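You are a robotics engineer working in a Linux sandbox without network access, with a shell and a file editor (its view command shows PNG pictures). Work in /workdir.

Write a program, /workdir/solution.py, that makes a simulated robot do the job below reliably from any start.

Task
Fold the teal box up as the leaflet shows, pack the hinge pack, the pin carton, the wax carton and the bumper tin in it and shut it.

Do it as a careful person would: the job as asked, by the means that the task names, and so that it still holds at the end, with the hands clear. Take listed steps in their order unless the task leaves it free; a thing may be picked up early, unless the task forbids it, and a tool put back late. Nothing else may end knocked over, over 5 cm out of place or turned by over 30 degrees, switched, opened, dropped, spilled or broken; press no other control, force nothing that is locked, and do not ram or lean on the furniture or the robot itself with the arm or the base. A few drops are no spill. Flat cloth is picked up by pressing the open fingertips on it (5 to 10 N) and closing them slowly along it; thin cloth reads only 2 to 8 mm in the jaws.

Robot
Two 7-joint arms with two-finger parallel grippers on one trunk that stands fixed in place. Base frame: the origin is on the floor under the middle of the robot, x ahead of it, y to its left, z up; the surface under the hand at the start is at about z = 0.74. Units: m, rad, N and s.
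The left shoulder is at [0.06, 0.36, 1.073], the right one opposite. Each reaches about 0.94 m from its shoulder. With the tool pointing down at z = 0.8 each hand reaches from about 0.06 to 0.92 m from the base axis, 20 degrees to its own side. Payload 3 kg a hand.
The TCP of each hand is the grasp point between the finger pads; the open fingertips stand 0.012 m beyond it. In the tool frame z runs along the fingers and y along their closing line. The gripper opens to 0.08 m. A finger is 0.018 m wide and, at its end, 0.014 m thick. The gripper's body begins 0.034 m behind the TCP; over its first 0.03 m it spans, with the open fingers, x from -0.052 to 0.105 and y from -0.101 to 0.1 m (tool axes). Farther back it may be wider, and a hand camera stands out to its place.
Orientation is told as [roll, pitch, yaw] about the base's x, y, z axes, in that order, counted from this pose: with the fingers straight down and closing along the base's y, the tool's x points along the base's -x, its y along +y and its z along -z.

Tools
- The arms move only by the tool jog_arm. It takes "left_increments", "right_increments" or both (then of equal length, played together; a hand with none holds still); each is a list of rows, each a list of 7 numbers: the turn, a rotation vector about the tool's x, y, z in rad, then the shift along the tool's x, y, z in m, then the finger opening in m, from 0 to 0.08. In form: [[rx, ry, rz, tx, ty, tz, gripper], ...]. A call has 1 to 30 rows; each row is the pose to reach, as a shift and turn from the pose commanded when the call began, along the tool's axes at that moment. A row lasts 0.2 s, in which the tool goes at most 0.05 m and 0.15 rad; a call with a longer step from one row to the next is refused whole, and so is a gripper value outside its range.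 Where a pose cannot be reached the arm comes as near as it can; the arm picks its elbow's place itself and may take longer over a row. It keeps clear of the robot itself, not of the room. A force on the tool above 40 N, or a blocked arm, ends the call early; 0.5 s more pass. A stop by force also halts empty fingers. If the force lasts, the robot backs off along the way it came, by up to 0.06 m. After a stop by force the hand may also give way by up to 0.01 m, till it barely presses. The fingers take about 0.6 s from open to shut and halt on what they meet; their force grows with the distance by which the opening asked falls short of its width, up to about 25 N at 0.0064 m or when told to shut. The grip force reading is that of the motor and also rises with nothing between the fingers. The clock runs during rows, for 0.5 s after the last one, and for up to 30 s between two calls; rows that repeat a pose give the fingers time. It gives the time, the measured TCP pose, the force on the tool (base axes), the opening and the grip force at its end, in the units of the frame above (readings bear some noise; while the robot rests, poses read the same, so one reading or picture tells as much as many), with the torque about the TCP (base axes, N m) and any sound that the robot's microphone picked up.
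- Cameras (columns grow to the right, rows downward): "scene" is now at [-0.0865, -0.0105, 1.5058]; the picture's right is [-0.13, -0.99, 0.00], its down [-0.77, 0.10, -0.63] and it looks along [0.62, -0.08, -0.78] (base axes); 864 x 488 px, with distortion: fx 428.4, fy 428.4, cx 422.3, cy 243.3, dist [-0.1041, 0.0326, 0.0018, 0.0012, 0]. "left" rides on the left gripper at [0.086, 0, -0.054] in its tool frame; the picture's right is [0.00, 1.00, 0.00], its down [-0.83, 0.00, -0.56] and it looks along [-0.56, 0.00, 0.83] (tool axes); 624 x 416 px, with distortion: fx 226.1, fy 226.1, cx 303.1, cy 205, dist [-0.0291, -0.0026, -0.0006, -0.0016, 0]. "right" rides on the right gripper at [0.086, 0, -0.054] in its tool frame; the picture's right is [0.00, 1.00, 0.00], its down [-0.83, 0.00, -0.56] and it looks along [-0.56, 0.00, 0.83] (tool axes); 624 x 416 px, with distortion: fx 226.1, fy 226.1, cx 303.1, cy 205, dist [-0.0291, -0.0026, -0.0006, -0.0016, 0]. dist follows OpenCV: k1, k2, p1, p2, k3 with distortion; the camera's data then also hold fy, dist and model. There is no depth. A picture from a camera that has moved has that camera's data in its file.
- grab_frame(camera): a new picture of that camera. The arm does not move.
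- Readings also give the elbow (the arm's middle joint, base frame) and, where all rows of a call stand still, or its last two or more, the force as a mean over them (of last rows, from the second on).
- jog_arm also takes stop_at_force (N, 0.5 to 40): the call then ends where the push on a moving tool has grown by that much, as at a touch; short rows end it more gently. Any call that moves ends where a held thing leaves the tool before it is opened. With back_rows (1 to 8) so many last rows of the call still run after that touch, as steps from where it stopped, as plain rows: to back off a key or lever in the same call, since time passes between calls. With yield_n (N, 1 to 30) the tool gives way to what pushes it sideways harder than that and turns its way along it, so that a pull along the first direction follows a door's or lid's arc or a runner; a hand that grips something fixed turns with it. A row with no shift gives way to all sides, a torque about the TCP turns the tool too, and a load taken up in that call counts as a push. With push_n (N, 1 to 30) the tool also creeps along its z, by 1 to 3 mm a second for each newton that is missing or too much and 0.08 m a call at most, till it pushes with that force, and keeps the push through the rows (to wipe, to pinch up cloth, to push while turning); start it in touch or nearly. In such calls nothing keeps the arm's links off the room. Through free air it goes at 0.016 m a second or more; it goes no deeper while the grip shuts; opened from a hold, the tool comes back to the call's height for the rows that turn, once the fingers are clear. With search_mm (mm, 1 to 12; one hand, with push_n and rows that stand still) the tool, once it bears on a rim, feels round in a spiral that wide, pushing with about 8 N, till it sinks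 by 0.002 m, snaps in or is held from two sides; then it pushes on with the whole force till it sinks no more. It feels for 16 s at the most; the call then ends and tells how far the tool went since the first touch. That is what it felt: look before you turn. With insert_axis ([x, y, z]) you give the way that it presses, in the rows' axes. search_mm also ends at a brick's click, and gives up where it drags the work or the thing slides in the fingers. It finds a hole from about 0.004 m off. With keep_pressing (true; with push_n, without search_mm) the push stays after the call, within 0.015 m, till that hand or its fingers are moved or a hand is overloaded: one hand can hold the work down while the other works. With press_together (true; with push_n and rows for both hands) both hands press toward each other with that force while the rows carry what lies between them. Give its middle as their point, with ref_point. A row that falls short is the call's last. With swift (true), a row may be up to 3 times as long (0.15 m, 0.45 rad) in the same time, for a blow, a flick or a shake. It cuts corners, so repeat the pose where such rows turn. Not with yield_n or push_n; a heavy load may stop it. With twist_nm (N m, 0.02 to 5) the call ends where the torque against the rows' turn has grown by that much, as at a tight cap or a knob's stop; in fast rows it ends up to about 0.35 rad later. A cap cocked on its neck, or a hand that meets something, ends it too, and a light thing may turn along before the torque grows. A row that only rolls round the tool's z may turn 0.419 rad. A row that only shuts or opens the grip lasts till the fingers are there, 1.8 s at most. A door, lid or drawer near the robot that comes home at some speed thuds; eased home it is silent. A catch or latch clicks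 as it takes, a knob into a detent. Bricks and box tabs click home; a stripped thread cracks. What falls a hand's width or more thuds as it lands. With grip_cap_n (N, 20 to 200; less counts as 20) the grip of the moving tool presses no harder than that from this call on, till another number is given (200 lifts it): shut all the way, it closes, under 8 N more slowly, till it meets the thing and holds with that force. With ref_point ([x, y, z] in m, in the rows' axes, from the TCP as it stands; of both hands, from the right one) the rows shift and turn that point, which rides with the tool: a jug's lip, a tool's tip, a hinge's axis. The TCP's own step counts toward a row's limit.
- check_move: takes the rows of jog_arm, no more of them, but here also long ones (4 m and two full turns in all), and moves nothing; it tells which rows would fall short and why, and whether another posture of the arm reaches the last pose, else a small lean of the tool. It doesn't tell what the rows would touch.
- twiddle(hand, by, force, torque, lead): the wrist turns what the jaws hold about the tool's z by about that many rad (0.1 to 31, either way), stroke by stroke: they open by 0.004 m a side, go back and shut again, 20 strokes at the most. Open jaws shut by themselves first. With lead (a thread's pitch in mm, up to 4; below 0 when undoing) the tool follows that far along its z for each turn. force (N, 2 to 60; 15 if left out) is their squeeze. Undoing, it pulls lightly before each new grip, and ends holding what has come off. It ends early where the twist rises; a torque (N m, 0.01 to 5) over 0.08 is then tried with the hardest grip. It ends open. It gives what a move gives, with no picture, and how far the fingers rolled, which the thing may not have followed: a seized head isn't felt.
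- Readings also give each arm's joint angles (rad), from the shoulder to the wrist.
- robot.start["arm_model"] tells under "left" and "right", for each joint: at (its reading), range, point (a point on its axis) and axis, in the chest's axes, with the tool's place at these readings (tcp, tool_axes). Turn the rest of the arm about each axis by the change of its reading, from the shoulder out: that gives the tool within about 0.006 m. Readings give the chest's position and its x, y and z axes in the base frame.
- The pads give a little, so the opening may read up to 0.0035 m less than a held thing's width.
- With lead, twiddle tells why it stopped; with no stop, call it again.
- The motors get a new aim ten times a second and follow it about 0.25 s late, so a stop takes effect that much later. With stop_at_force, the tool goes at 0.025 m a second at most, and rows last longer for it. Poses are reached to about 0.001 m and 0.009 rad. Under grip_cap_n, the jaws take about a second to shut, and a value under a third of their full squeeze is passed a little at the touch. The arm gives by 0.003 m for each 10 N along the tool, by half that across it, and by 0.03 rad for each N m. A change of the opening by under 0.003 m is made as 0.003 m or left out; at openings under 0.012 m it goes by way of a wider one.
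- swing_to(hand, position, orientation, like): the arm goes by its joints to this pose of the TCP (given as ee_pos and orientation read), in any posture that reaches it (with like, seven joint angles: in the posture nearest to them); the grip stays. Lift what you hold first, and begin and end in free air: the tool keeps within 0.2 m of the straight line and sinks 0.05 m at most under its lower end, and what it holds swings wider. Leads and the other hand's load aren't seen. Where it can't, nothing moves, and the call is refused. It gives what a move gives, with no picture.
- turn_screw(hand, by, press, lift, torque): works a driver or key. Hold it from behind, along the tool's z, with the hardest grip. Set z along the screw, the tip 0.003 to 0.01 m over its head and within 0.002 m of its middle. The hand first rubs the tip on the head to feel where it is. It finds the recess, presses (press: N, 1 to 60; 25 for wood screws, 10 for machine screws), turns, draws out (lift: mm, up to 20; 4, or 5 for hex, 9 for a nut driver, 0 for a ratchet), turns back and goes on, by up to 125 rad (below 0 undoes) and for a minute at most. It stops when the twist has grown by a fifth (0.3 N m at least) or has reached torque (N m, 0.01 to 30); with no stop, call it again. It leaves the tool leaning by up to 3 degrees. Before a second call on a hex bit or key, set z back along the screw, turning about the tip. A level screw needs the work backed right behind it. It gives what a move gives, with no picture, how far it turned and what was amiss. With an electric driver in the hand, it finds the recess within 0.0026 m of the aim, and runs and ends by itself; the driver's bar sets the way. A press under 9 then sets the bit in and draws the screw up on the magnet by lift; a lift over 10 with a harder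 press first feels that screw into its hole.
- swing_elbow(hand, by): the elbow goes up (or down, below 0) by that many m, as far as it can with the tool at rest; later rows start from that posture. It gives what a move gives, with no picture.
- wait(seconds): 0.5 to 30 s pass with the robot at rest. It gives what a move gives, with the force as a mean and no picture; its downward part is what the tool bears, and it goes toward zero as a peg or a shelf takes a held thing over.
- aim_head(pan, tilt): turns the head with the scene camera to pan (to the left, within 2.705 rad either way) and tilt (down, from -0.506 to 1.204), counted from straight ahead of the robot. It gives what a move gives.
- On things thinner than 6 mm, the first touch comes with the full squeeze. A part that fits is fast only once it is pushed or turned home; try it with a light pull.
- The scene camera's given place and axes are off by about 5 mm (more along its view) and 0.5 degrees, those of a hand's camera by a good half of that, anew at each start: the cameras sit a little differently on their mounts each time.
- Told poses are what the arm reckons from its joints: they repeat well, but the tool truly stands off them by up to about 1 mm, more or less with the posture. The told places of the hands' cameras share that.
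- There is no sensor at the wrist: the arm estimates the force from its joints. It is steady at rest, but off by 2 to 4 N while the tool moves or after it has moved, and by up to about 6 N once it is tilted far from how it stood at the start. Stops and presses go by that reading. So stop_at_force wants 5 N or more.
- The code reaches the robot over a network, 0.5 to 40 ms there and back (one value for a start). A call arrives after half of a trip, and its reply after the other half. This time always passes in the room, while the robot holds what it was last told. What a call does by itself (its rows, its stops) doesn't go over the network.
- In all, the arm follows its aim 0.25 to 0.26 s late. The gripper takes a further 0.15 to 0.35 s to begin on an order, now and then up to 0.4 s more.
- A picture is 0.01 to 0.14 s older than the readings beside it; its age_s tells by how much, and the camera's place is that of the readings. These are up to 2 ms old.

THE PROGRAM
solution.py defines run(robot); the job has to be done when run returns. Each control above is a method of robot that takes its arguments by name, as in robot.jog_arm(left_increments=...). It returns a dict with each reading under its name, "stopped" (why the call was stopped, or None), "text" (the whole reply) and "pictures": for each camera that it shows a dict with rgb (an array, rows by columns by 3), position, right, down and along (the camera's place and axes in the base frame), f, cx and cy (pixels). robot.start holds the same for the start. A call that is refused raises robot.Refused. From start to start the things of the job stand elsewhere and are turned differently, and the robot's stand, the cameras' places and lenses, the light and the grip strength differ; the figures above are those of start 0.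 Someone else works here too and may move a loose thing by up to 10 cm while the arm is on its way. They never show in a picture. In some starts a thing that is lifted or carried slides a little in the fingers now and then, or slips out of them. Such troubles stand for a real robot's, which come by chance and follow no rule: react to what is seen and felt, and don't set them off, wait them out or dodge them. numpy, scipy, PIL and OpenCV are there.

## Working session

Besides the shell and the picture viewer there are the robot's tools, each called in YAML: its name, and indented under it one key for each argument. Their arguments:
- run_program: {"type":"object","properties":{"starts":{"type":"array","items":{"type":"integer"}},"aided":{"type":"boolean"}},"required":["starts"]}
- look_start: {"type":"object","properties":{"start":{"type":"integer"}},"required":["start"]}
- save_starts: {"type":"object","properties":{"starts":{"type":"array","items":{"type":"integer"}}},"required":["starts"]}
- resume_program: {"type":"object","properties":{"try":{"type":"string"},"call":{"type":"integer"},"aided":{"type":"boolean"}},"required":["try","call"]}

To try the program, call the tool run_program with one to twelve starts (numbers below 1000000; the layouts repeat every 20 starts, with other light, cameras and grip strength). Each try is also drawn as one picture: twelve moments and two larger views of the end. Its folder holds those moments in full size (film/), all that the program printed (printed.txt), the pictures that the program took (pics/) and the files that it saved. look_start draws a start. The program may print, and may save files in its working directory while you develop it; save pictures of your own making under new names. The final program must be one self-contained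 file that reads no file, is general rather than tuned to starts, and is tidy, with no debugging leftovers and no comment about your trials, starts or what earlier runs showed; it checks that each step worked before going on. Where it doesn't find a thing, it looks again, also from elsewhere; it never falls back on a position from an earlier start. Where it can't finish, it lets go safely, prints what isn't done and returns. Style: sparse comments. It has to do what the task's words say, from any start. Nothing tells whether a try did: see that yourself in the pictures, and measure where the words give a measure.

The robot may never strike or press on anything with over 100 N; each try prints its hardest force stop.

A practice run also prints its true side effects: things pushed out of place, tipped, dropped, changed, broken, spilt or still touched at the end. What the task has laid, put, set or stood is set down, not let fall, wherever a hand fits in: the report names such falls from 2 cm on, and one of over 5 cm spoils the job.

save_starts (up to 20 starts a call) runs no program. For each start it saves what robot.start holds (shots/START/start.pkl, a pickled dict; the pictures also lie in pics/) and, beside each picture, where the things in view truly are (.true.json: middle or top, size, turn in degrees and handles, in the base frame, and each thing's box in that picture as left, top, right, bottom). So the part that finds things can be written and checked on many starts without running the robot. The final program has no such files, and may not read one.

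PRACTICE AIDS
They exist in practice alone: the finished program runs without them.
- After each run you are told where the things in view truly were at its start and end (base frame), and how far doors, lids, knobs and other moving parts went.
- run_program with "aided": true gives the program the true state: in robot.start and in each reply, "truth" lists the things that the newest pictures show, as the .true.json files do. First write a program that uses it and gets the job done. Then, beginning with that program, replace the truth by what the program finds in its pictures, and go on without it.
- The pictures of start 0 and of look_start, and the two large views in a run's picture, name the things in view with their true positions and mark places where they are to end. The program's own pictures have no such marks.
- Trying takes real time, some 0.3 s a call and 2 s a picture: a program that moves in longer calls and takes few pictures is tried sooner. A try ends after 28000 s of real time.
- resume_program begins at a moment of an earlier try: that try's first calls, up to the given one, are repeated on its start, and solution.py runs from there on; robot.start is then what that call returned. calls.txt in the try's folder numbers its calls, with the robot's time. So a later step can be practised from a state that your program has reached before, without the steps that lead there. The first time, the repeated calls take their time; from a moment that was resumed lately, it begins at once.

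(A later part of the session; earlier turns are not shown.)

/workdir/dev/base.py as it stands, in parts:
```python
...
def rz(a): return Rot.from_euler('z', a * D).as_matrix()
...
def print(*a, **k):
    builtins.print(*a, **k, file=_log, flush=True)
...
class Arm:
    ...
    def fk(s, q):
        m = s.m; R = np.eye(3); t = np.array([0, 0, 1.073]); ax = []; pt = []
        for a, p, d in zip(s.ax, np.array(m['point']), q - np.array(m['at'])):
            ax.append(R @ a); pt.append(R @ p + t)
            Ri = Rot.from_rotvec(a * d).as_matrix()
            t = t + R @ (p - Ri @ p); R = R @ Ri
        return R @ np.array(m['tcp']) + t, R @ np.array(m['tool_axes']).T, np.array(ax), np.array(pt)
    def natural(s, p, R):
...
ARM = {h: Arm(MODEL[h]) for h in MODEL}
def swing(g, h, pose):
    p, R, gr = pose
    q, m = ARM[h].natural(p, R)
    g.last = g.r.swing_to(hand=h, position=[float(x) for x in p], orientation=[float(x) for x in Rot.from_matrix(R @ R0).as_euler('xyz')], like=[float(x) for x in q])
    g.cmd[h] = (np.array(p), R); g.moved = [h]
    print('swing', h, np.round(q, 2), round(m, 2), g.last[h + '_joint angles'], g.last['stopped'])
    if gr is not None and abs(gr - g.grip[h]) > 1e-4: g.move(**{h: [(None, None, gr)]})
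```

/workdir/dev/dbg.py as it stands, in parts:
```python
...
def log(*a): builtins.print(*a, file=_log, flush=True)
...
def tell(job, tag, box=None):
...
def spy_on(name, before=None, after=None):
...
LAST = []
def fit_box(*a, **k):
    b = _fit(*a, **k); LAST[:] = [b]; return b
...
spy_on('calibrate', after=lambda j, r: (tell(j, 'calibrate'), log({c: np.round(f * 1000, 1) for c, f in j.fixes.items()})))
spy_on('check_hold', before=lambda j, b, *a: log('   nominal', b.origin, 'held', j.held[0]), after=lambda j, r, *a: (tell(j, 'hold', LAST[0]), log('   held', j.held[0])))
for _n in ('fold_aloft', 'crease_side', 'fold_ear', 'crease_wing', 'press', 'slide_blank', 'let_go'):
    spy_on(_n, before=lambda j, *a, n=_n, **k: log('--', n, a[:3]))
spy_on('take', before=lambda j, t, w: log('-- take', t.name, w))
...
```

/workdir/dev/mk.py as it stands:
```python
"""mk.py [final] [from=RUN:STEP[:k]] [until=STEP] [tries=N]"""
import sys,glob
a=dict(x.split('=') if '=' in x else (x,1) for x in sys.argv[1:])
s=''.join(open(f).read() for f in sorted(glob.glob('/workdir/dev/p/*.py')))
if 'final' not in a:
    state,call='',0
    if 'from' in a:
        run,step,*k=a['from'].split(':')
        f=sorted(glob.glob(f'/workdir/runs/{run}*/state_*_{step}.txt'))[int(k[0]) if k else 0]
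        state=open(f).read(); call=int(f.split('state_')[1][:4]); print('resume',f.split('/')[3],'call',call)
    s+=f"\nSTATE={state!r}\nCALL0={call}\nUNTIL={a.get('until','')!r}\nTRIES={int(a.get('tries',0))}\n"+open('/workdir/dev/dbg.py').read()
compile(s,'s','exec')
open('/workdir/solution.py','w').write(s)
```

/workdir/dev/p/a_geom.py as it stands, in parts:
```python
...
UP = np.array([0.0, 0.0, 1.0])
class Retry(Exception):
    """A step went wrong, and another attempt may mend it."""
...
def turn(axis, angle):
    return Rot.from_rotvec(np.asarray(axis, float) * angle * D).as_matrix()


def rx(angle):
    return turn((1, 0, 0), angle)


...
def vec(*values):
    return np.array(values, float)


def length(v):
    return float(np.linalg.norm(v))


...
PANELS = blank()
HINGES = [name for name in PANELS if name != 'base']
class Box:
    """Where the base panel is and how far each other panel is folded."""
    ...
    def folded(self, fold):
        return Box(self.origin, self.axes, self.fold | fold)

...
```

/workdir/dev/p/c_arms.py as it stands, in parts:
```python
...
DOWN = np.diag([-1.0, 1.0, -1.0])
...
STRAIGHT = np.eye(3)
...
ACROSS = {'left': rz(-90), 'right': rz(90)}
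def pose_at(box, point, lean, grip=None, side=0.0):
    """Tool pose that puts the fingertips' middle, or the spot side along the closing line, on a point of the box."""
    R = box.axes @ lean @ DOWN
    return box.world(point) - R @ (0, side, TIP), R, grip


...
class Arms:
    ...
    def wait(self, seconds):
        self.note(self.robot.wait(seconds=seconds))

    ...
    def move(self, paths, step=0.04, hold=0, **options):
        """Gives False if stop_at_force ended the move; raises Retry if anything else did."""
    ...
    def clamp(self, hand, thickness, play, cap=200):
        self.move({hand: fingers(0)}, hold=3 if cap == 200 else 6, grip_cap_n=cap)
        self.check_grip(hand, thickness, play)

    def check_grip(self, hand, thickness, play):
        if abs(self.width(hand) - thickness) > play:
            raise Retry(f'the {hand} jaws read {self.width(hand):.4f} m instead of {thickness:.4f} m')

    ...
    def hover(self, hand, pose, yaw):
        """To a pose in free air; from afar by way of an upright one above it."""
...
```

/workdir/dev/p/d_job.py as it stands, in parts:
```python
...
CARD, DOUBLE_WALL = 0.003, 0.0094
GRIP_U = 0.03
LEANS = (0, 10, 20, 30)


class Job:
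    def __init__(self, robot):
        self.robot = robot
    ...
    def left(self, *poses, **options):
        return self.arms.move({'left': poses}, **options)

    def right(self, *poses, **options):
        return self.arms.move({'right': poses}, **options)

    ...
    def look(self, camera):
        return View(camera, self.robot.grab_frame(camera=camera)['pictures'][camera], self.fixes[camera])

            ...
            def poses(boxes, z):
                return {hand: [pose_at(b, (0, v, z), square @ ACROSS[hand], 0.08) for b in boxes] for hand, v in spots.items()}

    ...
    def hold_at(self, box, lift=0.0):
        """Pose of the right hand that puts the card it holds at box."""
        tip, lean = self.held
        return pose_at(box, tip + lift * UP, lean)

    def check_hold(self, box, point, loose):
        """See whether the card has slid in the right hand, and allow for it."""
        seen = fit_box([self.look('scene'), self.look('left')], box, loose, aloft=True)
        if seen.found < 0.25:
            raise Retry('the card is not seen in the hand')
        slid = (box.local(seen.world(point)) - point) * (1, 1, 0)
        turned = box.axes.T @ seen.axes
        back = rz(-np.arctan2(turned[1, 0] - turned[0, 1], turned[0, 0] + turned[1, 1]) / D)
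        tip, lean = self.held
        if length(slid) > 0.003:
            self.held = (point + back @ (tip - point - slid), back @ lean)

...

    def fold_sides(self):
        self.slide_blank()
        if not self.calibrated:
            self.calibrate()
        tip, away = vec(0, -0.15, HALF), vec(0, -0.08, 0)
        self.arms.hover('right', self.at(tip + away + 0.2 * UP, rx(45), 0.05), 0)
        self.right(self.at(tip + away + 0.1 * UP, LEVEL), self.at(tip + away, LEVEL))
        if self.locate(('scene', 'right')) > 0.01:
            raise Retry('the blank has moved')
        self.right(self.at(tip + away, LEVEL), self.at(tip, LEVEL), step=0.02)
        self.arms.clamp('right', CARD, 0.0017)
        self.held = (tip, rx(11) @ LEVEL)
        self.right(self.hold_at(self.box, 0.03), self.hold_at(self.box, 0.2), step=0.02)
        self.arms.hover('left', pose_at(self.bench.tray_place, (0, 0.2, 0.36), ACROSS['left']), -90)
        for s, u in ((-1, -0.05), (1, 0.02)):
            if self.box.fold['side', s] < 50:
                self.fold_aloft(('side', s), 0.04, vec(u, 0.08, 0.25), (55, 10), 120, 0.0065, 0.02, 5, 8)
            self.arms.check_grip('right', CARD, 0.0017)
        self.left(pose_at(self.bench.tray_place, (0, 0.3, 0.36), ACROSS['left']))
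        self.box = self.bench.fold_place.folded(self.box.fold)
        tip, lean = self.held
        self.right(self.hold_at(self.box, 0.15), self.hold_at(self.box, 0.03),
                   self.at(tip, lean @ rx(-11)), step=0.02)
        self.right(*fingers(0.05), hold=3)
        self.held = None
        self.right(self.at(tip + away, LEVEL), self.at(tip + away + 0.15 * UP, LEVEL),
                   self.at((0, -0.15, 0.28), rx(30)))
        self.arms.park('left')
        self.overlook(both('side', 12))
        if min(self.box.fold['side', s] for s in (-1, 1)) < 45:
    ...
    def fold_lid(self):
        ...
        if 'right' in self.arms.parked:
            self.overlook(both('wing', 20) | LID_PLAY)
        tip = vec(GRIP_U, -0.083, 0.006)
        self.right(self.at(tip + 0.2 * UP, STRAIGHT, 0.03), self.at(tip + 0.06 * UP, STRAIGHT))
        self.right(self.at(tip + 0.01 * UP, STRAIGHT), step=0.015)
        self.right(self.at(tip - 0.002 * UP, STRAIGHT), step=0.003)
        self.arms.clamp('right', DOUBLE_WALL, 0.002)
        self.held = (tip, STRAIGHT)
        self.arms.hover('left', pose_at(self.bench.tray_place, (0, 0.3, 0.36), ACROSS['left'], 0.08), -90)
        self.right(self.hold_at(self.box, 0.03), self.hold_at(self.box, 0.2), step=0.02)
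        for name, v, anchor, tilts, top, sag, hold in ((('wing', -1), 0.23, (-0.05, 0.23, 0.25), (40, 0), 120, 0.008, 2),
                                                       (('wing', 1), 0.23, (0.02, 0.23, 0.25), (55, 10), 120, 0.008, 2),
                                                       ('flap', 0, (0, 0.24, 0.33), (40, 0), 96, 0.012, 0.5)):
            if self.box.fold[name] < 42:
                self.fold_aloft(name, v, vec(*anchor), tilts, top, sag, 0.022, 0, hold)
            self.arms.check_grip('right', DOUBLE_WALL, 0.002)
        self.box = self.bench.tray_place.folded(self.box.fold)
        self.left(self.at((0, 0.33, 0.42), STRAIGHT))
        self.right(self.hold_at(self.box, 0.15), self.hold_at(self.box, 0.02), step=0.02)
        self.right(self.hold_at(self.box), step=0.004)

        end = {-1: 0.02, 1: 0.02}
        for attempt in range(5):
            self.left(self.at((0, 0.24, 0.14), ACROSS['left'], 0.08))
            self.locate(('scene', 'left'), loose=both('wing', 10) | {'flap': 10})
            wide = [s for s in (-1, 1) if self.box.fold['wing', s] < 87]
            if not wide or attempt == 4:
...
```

View /tmp/s.png

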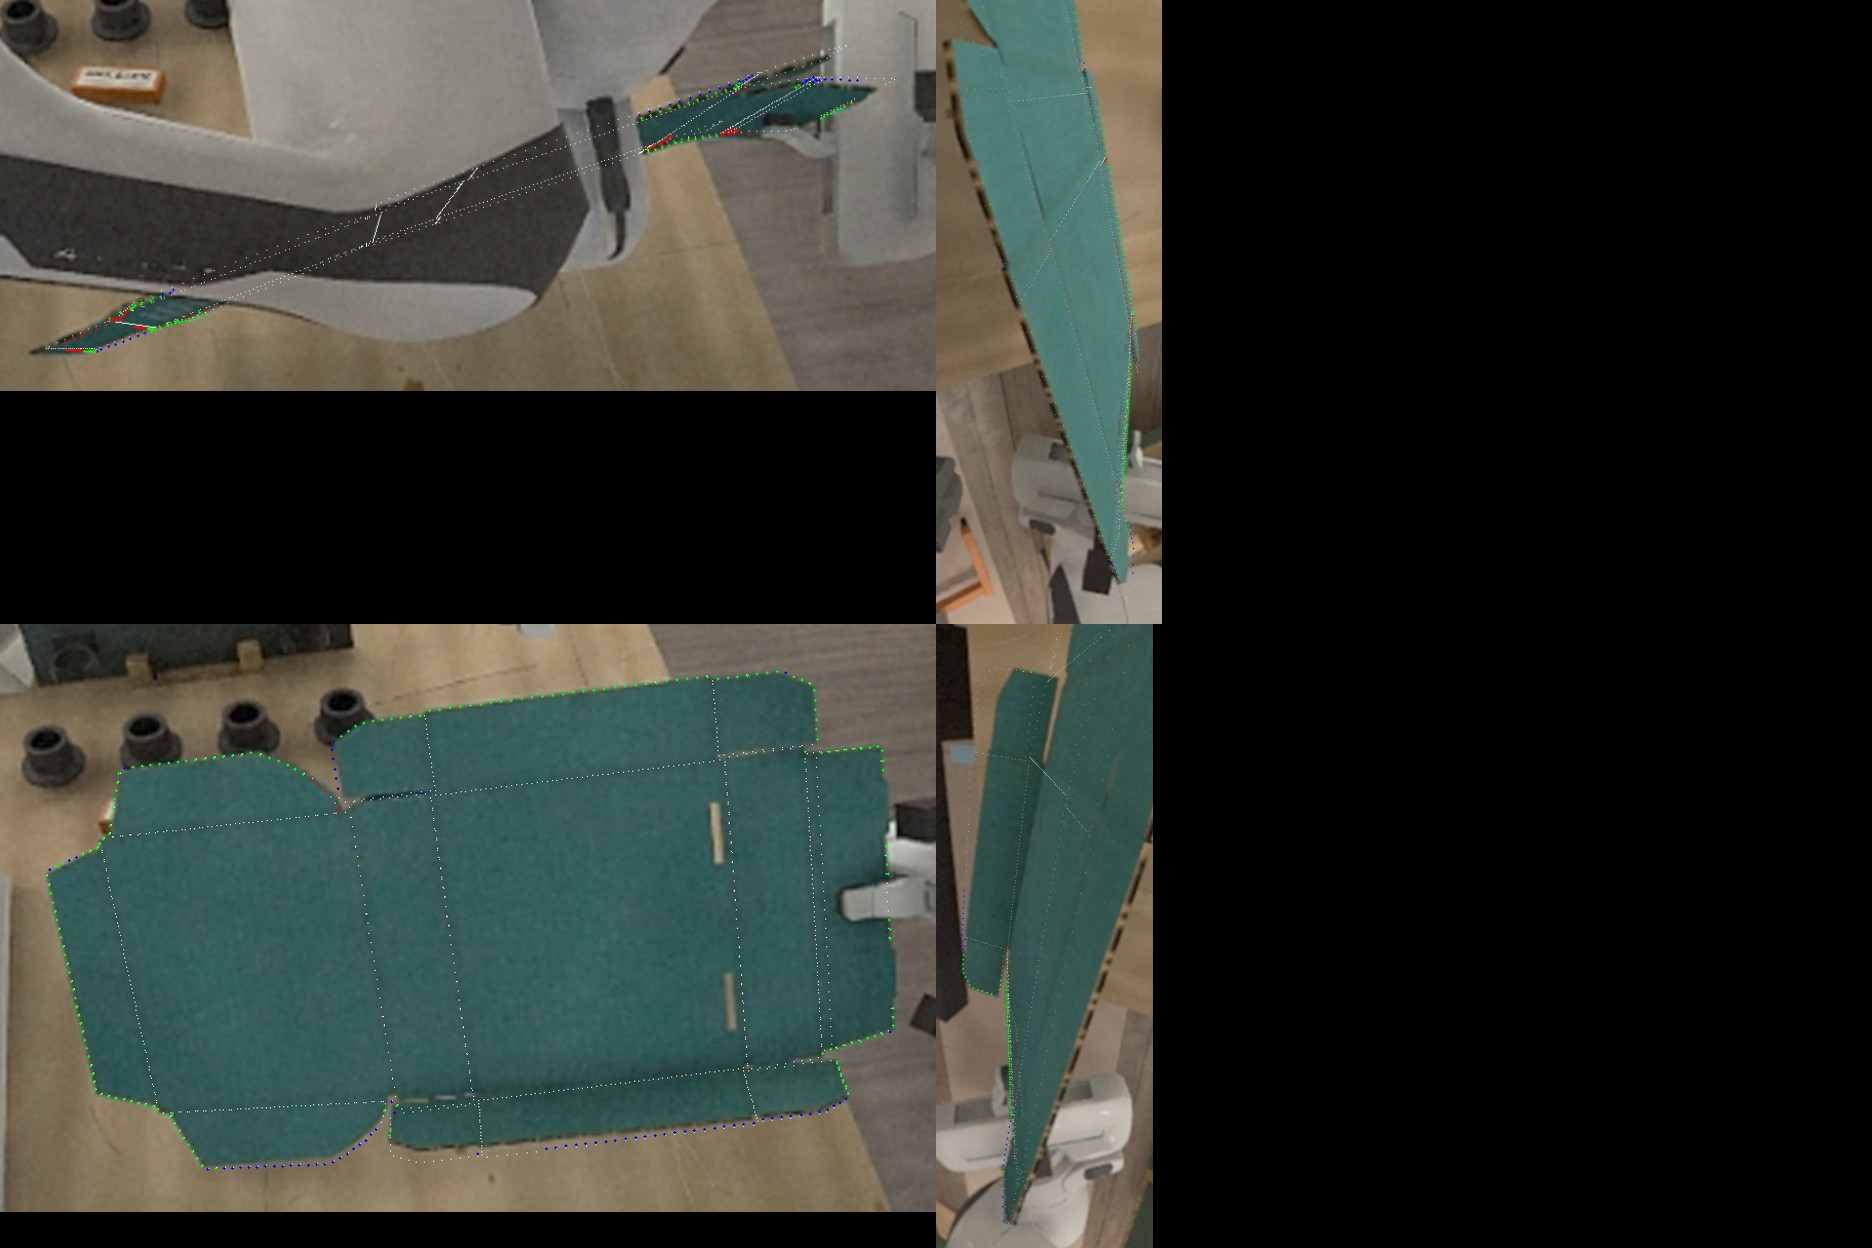

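```bash
cd /workdir; cat > dev/kin.py <<'EOF'
exec(open('/workdir/dev/t.py').read())
_b=open('/workdir/dev/base.py').read()
exec(_b[_b.index('MODEL = '):_b.index('def swing(g')])
def ik(h,p,R,q,q3=0.0):
    s=ARM[h]; q=q.copy(); q[2]=q3
    for k in range(40):
        P,Q,ax,pt=s.fk(q)
        e=np.r_[p-P,0.3*Rot.from_matrix(R@Q.T).as_rotvec()]
        if np.linalg.norm(e)<2e-4: break
        J=np.vstack([np.cross(ax,P-pt).T,0.3*ax.T]); J[:,2]=0
        d=J.T@np.linalg.solve(J@J.T+1e-4*np.eye(6),e)
        q=np.clip(q+d*min(1,0.3/max(1e-9,abs(d).max())),s.lo,s.hi)
    return q,np.linalg.norm(e)
def track(h,poses):
    q=ARM[h].natural(poses[0][0],poses[0][1])[0]; Q=[];E=0
    for p in poses:
        q,e=ik(h,p[0],p[1],q); Q.append(q); E=max(E,e)
    return np.array(Q),E
def margin(h,Q,E):
    s=ARM[h]
    return min(np.minimum(Q-s.lo,s.hi-Q).min(),Q[:,5].min()-0.05,Q[:,3].min()-0.6)-50*E*(E>1e-3)
EOF
cat > /tmp/t9.py <<'EOF'
exec(open('/workdir/dev/kin.py').read())
def ev(name,v,anchor,yaw,tilts,top,show=False):
    panel=PANELS[name]; outward=np.cross(UP,panel.axis); hinge=panel.hinge+(0,v,0)
    place=Box(anchor,rz(yaw)); grip=ACROSS['left'] if outward[0] else STRAIGHT
    def tilted(t):
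        axes=place.axes@turn(panel.axis,t); return Box(place.origin-axes@hinge,axes)
    def pinch(a,depth=0.022): return pose_at(place,depth*turn(panel.axis,a)@outward,turn(panel.axis,a-90)@grip)
    R=[pose_at(tilted(t),vec(0.03,-0.083,0.006),STRAIGHT) for t in np.linspace(0,tilts[0],4)]
    L=[pinch(90,0.09),pinch((90+tilts[0])/2,0.09),pinch(tilts[0],0.09)]+[pinch(a) for a in np.linspace(tilts[0],tilts[1]+top,5)]
    QR,ER=track('right',R); QL,EL=track('left',L)
    if show: print(np.round(QR,1),np.round(QL,1),R[0][0],R[-1][0],sep='\n')
    return margin('right',QR,ER),margin('left',QL,EL)
for name,v,tl,top in ((('wing',1),0.23,((55,10),(40,0),(25,0),(10,0)),120),(('wing',-1),0.23,((55,10),(40,0),(25,0)),120)):
    res=[]
    for x,y,z,yaw,t in product((0.42,0.48),(0.03,),(1.0,1.07,1.14),(0,20,40) if name[1]>0 else (0,-20),tl):
        m=ev(name,v,(x,y,z),yaw,t,top); res.append((round(min(m),2),np.round(m,2).tolist(),x,y,z,yaw,t))
    res.sort(reverse=True); print(name,*res[:10],sep='\n')
    print('now',ev(name,v,(0.475 if name[1]>0 else 0.405,0.02,0.99),0,(55,10) if name[1]>0 else (40,0),top))
res=[]
for x,y,z,t in product((0.455,0.5),(0.03,),(1.0,1.07,1.14),((55,10),(40,0))):
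    m=ev('flap',0,(x,y,z),0,t,96); res.append((round(min(m),2),np.round(m,2).tolist(),x,y,z,t))
res.sort(reverse=True); print(*res,sep='\n')
EOF
time python /tmp/t9.py
```

```text
('wing', 1)
(np.float64(0.89), [0.89, 0.93], 0.42, 0.03, 1.14, 40, (10, 0))
(np.float64(0.88), [1.03, 0.88], 0.48, 0.03, 1.14, 40, (10, 0))
(np.float64(0.85), [0.85, 0.91], 0.48, 0.03, 1.07, 40, (10, 0))
(np.float64(0.77), [0.77, 0.8], 0.42, 0.03, 1.07, 40, (10, 0))
(np.float64(0.69), [0.69, 0.88], 0.48, 0.03, 1.14, 40, (25, 0))
(np.float64(0.69), [0.69, 0.82], 0.48, 0.03, 1.0, 40, (10, 0))
(np.float64(0.67), [0.67, 0.93], 0.42, 0.03, 1.14, 40, (25, 0))
(np.float64(0.64), [0.64, 0.71], 0.42, 0.03, 1.0, 40, (10, 0))
(np.float64(0.57), [0.57, 0.7], 0.42, 0.03, 1.14, 20, (10, 0))
(np.float64(0.52), [0.52, 0.91], 0.48, 0.03, 1.07, 40, (25, 0))
now (np.float64(-11.454091181003667), np.float64(0.457277186042702))
('wing', -1)
(np.float64(0.68), [0.76, 0.68], 0.48, 0.03, 1.14, 0, (55, 10))
(np.float64(0.6), [0.94, 0.6], 0.42, 0.03, 1.14, 0, (55, 10))
(np.float64(0.59), [0.85, 0.59], 0.48, 0.03, 1.07, 0, (55, 10))
(np.float64(0.58), [0.86, 0.58], 0.48, 0.03, 1.14, 0, (40, 0))
(np.float64(0.5), [0.94, 0.5], 0.42, 0.03, 1.14, 0, (40, 0))
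(np.float64(0.49), [0.8, 0.49], 0.42, 0.03, 1.07, 0, (55, 10))
(np.float64(0.49), [0.62, 0.49], 0.42, 0.03, 1.14, -20, (55, 10))
(np.float64(0.48), [0.97, 0.48], 0.48, 0.03, 1.07, 0, (40, 0))
(np.float64(0.48), [0.77, 0.48], 0.48, 0.03, 1.14, -20, (55, 10))
(np.float64(0.46), [1.0, 0.46], 0.48, 0.03, 1.14, 0, (25, 0))
now (np.float64(0.6267712828521521), np.float64(0.33415572220139733))
(np.float64(0.62), [0.62, 0.76], 0.5, 0.03, 1.14, (40, 0))
(np.float64(0.61), [0.61, 0.85], 0.5, 0.03, 1.14, (55, 10))
(np.float64(0.6), [0.6, 0.75], 0.5, 0.03, 1.07, (55, 10))
(np.float64(0.59), [0.59, 0.69], 0.5, 0.03, 1.07, (40, 0))
(np.float64(0.57), [0.57, 0.67], 0.5, 0.03, 1.0, (55, 10))
(np.float64(0.57), [0.57, 0.62], 0.5, 0.03, 1.0, (40, 0))
(np.float64(0.48), [0.48, 0.64], 0.455, 0.03, 1.14, (40, 0))
(np.float64(0.47), [0.47, 0.73], 0.455, 0.03, 1.14, (55, 10))
(np.float64(0.45), [0.45, 0.62], 0.455, 0.03, 1.07, (55, 10))
(np.float64(0.45), [0.45, 0.56], 0.455, 0.03, 1.07, (40, 0))
(np.float64(0.42), [0.42, 0.55], 0.455, 0.03, 1.0, (55, 10))
(np.float64(0.42), [0.42, 0.48], 0.455, 0.03, 1.0, (40, 0))
real	0m2.619s
user	0m2.785s
sys	0m0.030s
```

```bash
cd /workdir; cat > /tmp/t9.py <<'EOF'
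exec(open('/workdir/dev/kin.py').read())
def ev(name,v,anchor,yaw,tilts,top,show=False):
    panel=PANELS[name]; outward=np.cross(UP,panel.axis); hinge=panel.hinge+(0,v,0)
    place=Box(anchor,rz(yaw)); grip=ACROSS['left'] if outward[0] else STRAIGHT
    def tilted(t):
        axes=place.axes@turn(panel.axis,t); return Box(place.origin-axes@hinge,axes)
    def pinch(a,depth=0.022): return pose_at(place,depth*turn(panel.axis,a)@outward,turn(panel.axis,a-90)@grip)
    R=[pose_at(tilted(t),vec(0,-0.15,0.0015),rx(101)) for t in np.linspace(0,tilts[0],4)]
    L=[pinch(90,0.09),pinch((90+tilts[0])/2,0.09),pinch(tilts[0],0.09)]+[pinch(a) for a in np.linspace(tilts[0],tilts[1]+top,5)]
    QR,ER=track('right',R); QL,EL=track('left',L)
    if show: print(np.round(QR,1),np.round(QL,1),R[0][0],R[-1][0],sep='\n')
    return margin('right',QR,ER),margin('left',QL,EL)
for name in (('side',1),('side',-1)):
    res=[]
    for x,y,z,yaw,t in product((0.40,0.44,0.48),(-0.13,),(1.0,1.04),(0,15,30) if name[1]>0 else (0,),((55,10),(40,0))):
        m=ev(name,0.04,(x,y,z),yaw,t,120); res.append((round(float(min(m)),2),np.round(m,2).tolist(),x,y,z,yaw,t))
    res.sort(reverse=True); print(name,*res[:24],sep='\n')
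    print('now',ev(name,0.04,(0.475 if name[1]>0 else 0.405,-0.13,0.99),0,(55,10),120))
EOF
time python /tmp/t9.py
```

```text
('side', 1)
(0.91, [0.91, 0.94], 0.44, -0.13, 1.0, 30, (55, 10))
(0.89, [0.89, 0.97], 0.4, -0.13, 1.0, 30, (55, 10))
(0.89, [0.89, 0.97], 0.4, -0.13, 1.0, 30, (40, 0))
(0.87, [0.87, 1.03], 0.4, -0.13, 1.04, 30, (55, 10))
(0.87, [0.87, 0.97], 0.4, -0.13, 1.04, 30, (40, 0))
(0.86, [0.86, 0.87], 0.44, -0.13, 1.04, 30, (55, 10))
(0.85, [0.91, 0.85], 0.44, -0.13, 1.0, 30, (40, 0))
(0.79, [0.86, 0.79], 0.44, -0.13, 1.04, 30, (40, 0))
(0.76, [0.88, 0.76], 0.48, -0.13, 1.0, 30, (55, 10))
(0.68, [0.84, 0.68], 0.48, -0.13, 1.04, 30, (55, 10))
(0.67, [0.67, 0.68], 0.44, -0.13, 1.0, 15, (55, 10))
(0.63, [0.88, 0.63], 0.48, -0.13, 1.0, 30, (40, 0))
(0.59, [0.65, 0.59], 0.44, -0.13, 1.04, 15, (55, 10))
(0.56, [0.84, 0.56], 0.48, -0.13, 1.04, 30, (40, 0))
(0.56, [0.56, 0.87], 0.4, -0.13, 1.0, 15, (55, 10))
(0.56, [0.56, 0.7], 0.4, -0.13, 1.0, 15, (40, 0))
(0.55, [0.55, 0.79], 0.4, -0.13, 1.04, 15, (55, 10))
(0.55, [0.55, 0.62], 0.4, -0.13, 1.04, 15, (40, 0))
(0.44, [0.78, 0.44], 0.48, -0.13, 1.0, 15, (55, 10))
(0.44, [0.67, 0.44], 0.44, -0.13, 1.0, 15, (40, 0))
(0.34, [0.65, 0.34], 0.44, -0.13, 1.04, 15, (40, 0))
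(0.34, [0.34, 0.36], 0.44, -0.13, 1.0, 0, (55, 10))
(0.3, [0.76, 0.3], 0.48, -0.13, 1.04, 15, (55, 10))
(0.25, [0.25, 0.62], 0.4, -0.13, 1.0, 0, (55, 10))
now (np.float64(0.4337365256508279), np.float64(-0.14107394861798345))
('side', -1)
(0.71, [0.71, 0.74], 0.44, -0.13, 1.04, 0, (40, 0))
(0.68, [0.75, 0.68], 0.44, -0.13, 1.0, 0, (40, 0))
(0.64, [0.68, 0.64], 0.44, -0.13, 1.0, 0, (55, 10))
(0.64, [0.64, 0.71], 0.4, -0.13, 1.0, 0, (40, 0))
(0.61, [0.86, 0.61], 0.48, -0.13, 1.0, 0, (40, 0))
(0.6, [0.6, 0.78], 0.4, -0.13, 1.04, 0, (40, 0))
(0.58, [0.58, 0.71], 0.4, -0.13, 1.0, 0, (55, 10))
(0.56, [0.64, 0.56], 0.44, -0.13, 1.04, 0, (55, 10))
(0.53, [0.82, 0.53], 0.48, -0.13, 1.04, 0, (40, 0))
(0.53, [0.53, 0.77], 0.4, -0.13, 1.04, 0, (55, 10))
(0.37, [0.79, 0.37], 0.48, -0.13, 1.0, 0, (55, 10))
(0.26, [0.75, 0.26], 0.48, -0.13, 1.04, 0, (55, 10))
now (np.float64(0.6004466514819544), np.float64(0.6908355029606377))
real	0m1.193s
user	0m1.359s
sys	0m0.032s
```

```bash
cd /workdir; python - <<'EOF'
p='dev/p/d_job.py'; s=open(p).read()
a=s.index('    def check_hold('); b=s.index('    def fold_sides(')
s=s[:a]+'''    def check_hold(self):
        """Hold the card level, see whether it has slid in the right hand, and allow for that."""
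        box = Box(IN_VIEW, STRAIGHT, self.box.fold)
        self.left(STAND_BY)
        self.right(self.hold_at(box), step=0.03)
        loose = {'back': 3, 'lid': 3} | {name: 8 for name in HINGES if 30 < box.fold[name] < 80}
        if box.fold['front'] < 45:
            guess = Box(IN_VIEW - 0.02 * UP, rx(-11), box.fold | dict.fromkeys(STRIP, -7))
            loose |= dict.fromkeys(STRIP, 3)
            self.arms.check_grip('right', CARD, 0.0017)
        else:
            guess = Box(IN_VIEW, rx(-1), box.fold)
            self.arms.check_grip('right', DOUBLE_WALL, 0.002)
        seen = fit_box([self.look('scene'), self.look('left')], guess, loose, aloft=True)
        if seen.found < 0.35:
            raise Retry('the card is not seen in the hand')
        slid = (seen.origin - guess.origin) * (1, 1, 0)
        if length(slid) > 0.004 or abs(seen.yaw) > 1.5:
            tip, lean = self.held
            self.held = (rz(-seen.yaw) @ (tip - slid), rz(-seen.yaw) @ lean)
        self.box.fold |= {name: seen.fold[name] for name in loose if box.fold[name] > 30}

    def fold_aloft(self, name, v, place, tilts, top, sag, hold):
        """The right hand holds the card in the air and tilts it; the left hand folds one panel to top degrees.

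        The spot v of the crease stays at the origin of place.
        """
        panel = PANELS[name]
        outward = np.cross(UP, panel.axis)
        hinge = panel.hinge + (0, v, 0)
        grip = ACROSS['left'] if outward[0] else STRAIGHT

        def tilted(tilt):
            axes = place.axes @ turn(panel.axis, tilt)
            return self.hold_at(Box(place.origin - axes @ (hinge - sag * UP), axes))

        def pinch(angle, opening=None, depth=0.021):
            return pose_at(place, depth * turn(panel.axis, angle) @ outward, turn(panel.axis, angle - 90) @ grip, opening)

        self.check_hold()
        start = self.box.fold[name]
        tilt = max(tilts[1], tilts[0] - start)
        self.right(tilted(tilt), step=0.03)
        self.left(pinch(90, 0.08, 0.12), pinch(45 + (tilt + start) / 2, depth=0.11), pinch(tilt + start, depth=0.09))
        self.left(pinch(tilt + start), step=0.02)
        self.arms.clamp('left', CARD, 0.0017)
        both_ways = np.linspace((tilt, start), (tilts[1], top), 13)[1:]
        self.arms.move({'left': [pinch(a + b) for a, b in both_ways], 'right': [tilted(a) for a, _ in both_ways]})
        self.arms.wait(hold)
        rest = tilts[1] + 0.59 * top
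        self.left(*map(pinch, np.linspace(tilts[1] + top, rest, 6)), pinch(rest, 0.06), hold=3)
        self.left(pinch(rest, depth=0.09), pinch(90, depth=0.12))
        self.box.fold[name] = 0.5 * top

'''+s[b:]
s=s.replace('''        self.arms.hover('left', pose_at(self.bench.tray_place, (0, 0.2, 0.36), ACROSS['left']), -90)
        for s, u in ((-1, -0.05), (1, 0.02)):
            if self.box.fold['side', s] < 50:
                self.fold_aloft(('side', s), 0.04, vec(u, 0.08, 0.25), (55, 10), 120, 0.0065, 0.02, 5, 8)
            self.arms.check_grip('right', CARD, 0.0017)
        self.left(pose_at(self.bench.tray_place, (0, 0.3, 0.36), ACROSS['left']))
''','''        self.arms.hover('left', STAND_BY, -90)
        for s, place in ((-1, Box((0.42, -0.15, 1.04), STRAIGHT)), (1, Box((0.48, -0.13, 1.04), rz(20)))):
            if self.box.fold['side', s] < 50:
                self.fold_aloft(('side', s), 0.04, place, (55, 10), 120, 0.012, 8)
        self.check_hold()
''')
a=s.index("        self.arms.hover('left', pose_at(self.bench.tray_place, (0, 0.3, 0.36), ACROSS['left'], 0.08), -90)"); b=s.index("        self.right(self.hold_at(self.box, 0.15), self.hold_at(self.box, 0.02), step=0.02)")
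s=s[:a]+'''        self.right(self.hold_at(self.box, 0.03), self.hold_at(self.box, 0.2), step=0.02)
        self.arms.hover('left', STAND_BY, -90)
        for name, v, place, tilts, top, hold in ((('wing', -1), 0.23, Box((0.45, 0.03, 1.07), STRAIGHT), (45, 5), 120, 2),
                                                 (('wing', 1), 0.23, Box((0.48, 0.03, 1.07), rz(40)), (15, 0), 120, 2),
                                                 ('flap', 0, Box((0.5, 0.03, 1.07), STRAIGHT), (40, 0), 96, 0.5)):
            if self.box.fold[name] < 40:
                self.fold_aloft(name, v, place, tilts, top, 0.01, hold)
        self.check_hold()
        self.box = self.bench.tray_place.folded(self.box.fold)
'''+s[b:]
s=s.replace("LEANS = (0, 10, 20, 30)\n","""LEANS = (0, 10, 20, 30)
STRIP = ('front', 'top', 'inner')
IN_VIEW = vec(0.47, -0.22, 1.02)
STAND_BY = (vec(0.45, 0.15, 1.21), ACROSS['left'] @ DOWN, 0.08)
""")
open(p,'w').write(s)
p='dev/dbg.py'; s=open(p).read()
s=s.replace("""spy_on('check_hold', before=lambda j, b, *a: log('   nominal', b.origin, 'held', j.held[0]), after=lambda j, r, *a: (tell(j, 'hold', LAST[0]), log('   held', j.held[0])))""",
"""spy_on('check_hold', after=lambda j, r: (tell(j, 'hold', LAST[0]), log('   held', j.held[0], 'pitch', np.arcsin(LAST[0].axes[2, 1]) / D)))""")
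s=s.replace("log('--', n, a[:3])","log('--', n, a[:2])")
open(p,'w').write(s)
EOF
python dev/mk.py tries=1
cat > dev/lg.sh <<'EOF'
#!/bin/bash
# lg.sh RUN : compact log
for d in /workdir/runs/$1*; do echo "=== $d"; grep -vE "^#[0-9]+ t=.*[0-9]\]  $|   see " $d/log.txt | sed -E 's/ q=\[[^]]*\]//g' | cut -c1-${2:-240}; done
EOF
chmod +x dev/lg.sh
```

```text
(no output)
```

run_program:
  starts: [19]
  aided: true

```text
start 19: the program ran to its end; ended at 666 s after 328 calls; force stops 0; side effects: none; picture: runs/056_start19/film.png
truly, at the start (base frame, m): teal box middle [0.463, -0.129, 0.741], turned 2.0 degrees; hinge pack middle [0.762, -0.076, 0.75], turned -93.0 degrees; teal box inside top [0.463, -0.127, 0.743], turned 2.0 degrees; pin carton middle [0.67, 0.16, 0.75], turned -141.0 degrees; wax carton middle [0.761, 0.145, 0.749], turned -106.0 degrees; bumper tin middle [0.653, -0.069, 0.75], turned -151.0 degrees; leaflet middle [0.504, 0.347, 0.873], turned 2.0 degrees; teal box right lid wing middle [0.565, 0.096, 0.741], turned to 0.0 degrees (shut 90.0, open 0.0); teal box right front ear middle [0.588, -0.236, 0.741], turned to -0.0 degrees (shut 90.0, open 0.0); teal box lid flap middle [0.451, 0.19, 0.741], turned to 0.0 degrees (shut 90.0, open 0.0); teal box lid middle [0.455, 0.089, 0.741], turned to 0.0 degrees (shut 90.0, open 0.0); teal box inner wall middle [0.47, -0.295, 0.741], turned to -0.0 degrees (shut 90.0, open 0.0); teal box wall top middle [0.469, -0.268, 0.741], turned to -0.0 degrees (shut 90.0, open 0.0); teal box right back ear middle [0.58, -0.013, 0.741], turned to 0.0 degrees (shut 90.0, open 0.0); teal box front wall middle [0.467, -0.24, 0.741], turned to -0.0 degrees (shut 90.0, open 0.0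); teal box right side middle [0.584, -0.124, 0.741], turned to 0.0 degrees (shut 90.0, open 0.0)
truly, at the end (base frame, m): teal box middle [0.458, -0.207, 0.741], turned 0.0 degrees; hinge pack middle [0.492, -0.164, 0.753], turned -90.0 degrees; teal box inside top [0.458, -0.205, 0.743], turned 0.0 degrees; pin carton middle [0.67, 0.16, 0.75], turned -141.0 degrees; wax carton middle [0.758, 0.23, 0.749], turned -105.0 degrees; bumper tin middle [0.425, -0.249, 0.753], turned 164.0 degrees; leaflet middle [0.504, 0.347, 0.873], turned 2.0 degrees; teal box lid flap middle [0.459, 0.055, 0.883], turned to 50.5 degrees (shut 90.0, open 0.0); teal box wall top middle [0.458, -0.291, 0.791], turned to 85.5 degrees (shut 90.0, open 0.0); teal box front wall middle [0.458, -0.294, 0.766], turned to 89.4 degrees (shut 90.0, open 0.0); teal box inner wall middle [0.458, -0.287, 0.767], turned to 93.6 degrees (shut 90.0, open 0.0); teal box left lid wing middle [0.367, -0.022, 0.834], turned to 91.1 degrees (shut 90.0, open 0.0); teal box lid middle [0.459, -0.014, 0.817], turned to -0.8 degrees (shut 90.0, open 0.0); teal box left side middle [0.362, -0.207, 0.766], turned to 89.0 degrees (shut 90.0, open 0.0)
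truly, parts that move: teal box right lid wing turns from 90 (shut) to 0 (open) degrees: 0 at the start, -0.6 to 150.4 on the way, 89.3 at the end; teal box right front ear turns from 90 (shut) to 0 (open) degrees: -0 at the start, -1.7 to 135.1 on the way, 89.6 at the end; teal box lid flap turns from 90 (shut) to 0 (open) degrees: 0 at the start, 0 to 97.4 on the way, 50.5 at the end; teal box lid turns from 90 (shut) to 0 (open) degrees: 0 at the start, -1.6 to 5.3 on the way, -0.8 at the end; teal box inner wall turns from 90 (shut) to 0 (open) degrees: -0 at the start, -12.1 to 108.2 on the way, 93.6 at the end; teal box wall top turns from 90 (shut) to 0 (open) degrees: -0 at the start, -11.7 to 98.4 on the way, 85.5 at the end; teal box right back ear turns from 90 (shut) to 0 (open) degrees: 0 at the start, -1.7 to 149 on the way, 87.3 at the end; teal box front wall turns from 90 (shut) to 0 (open) degrees: -0 at the start, -9.3 to 91.3 on the way, 89.4 at the end
Trouble in the step "pack the things": the left jaws read 0.0000 m instead of 0.0270 m
Not done: pack the things; shut the lid
```

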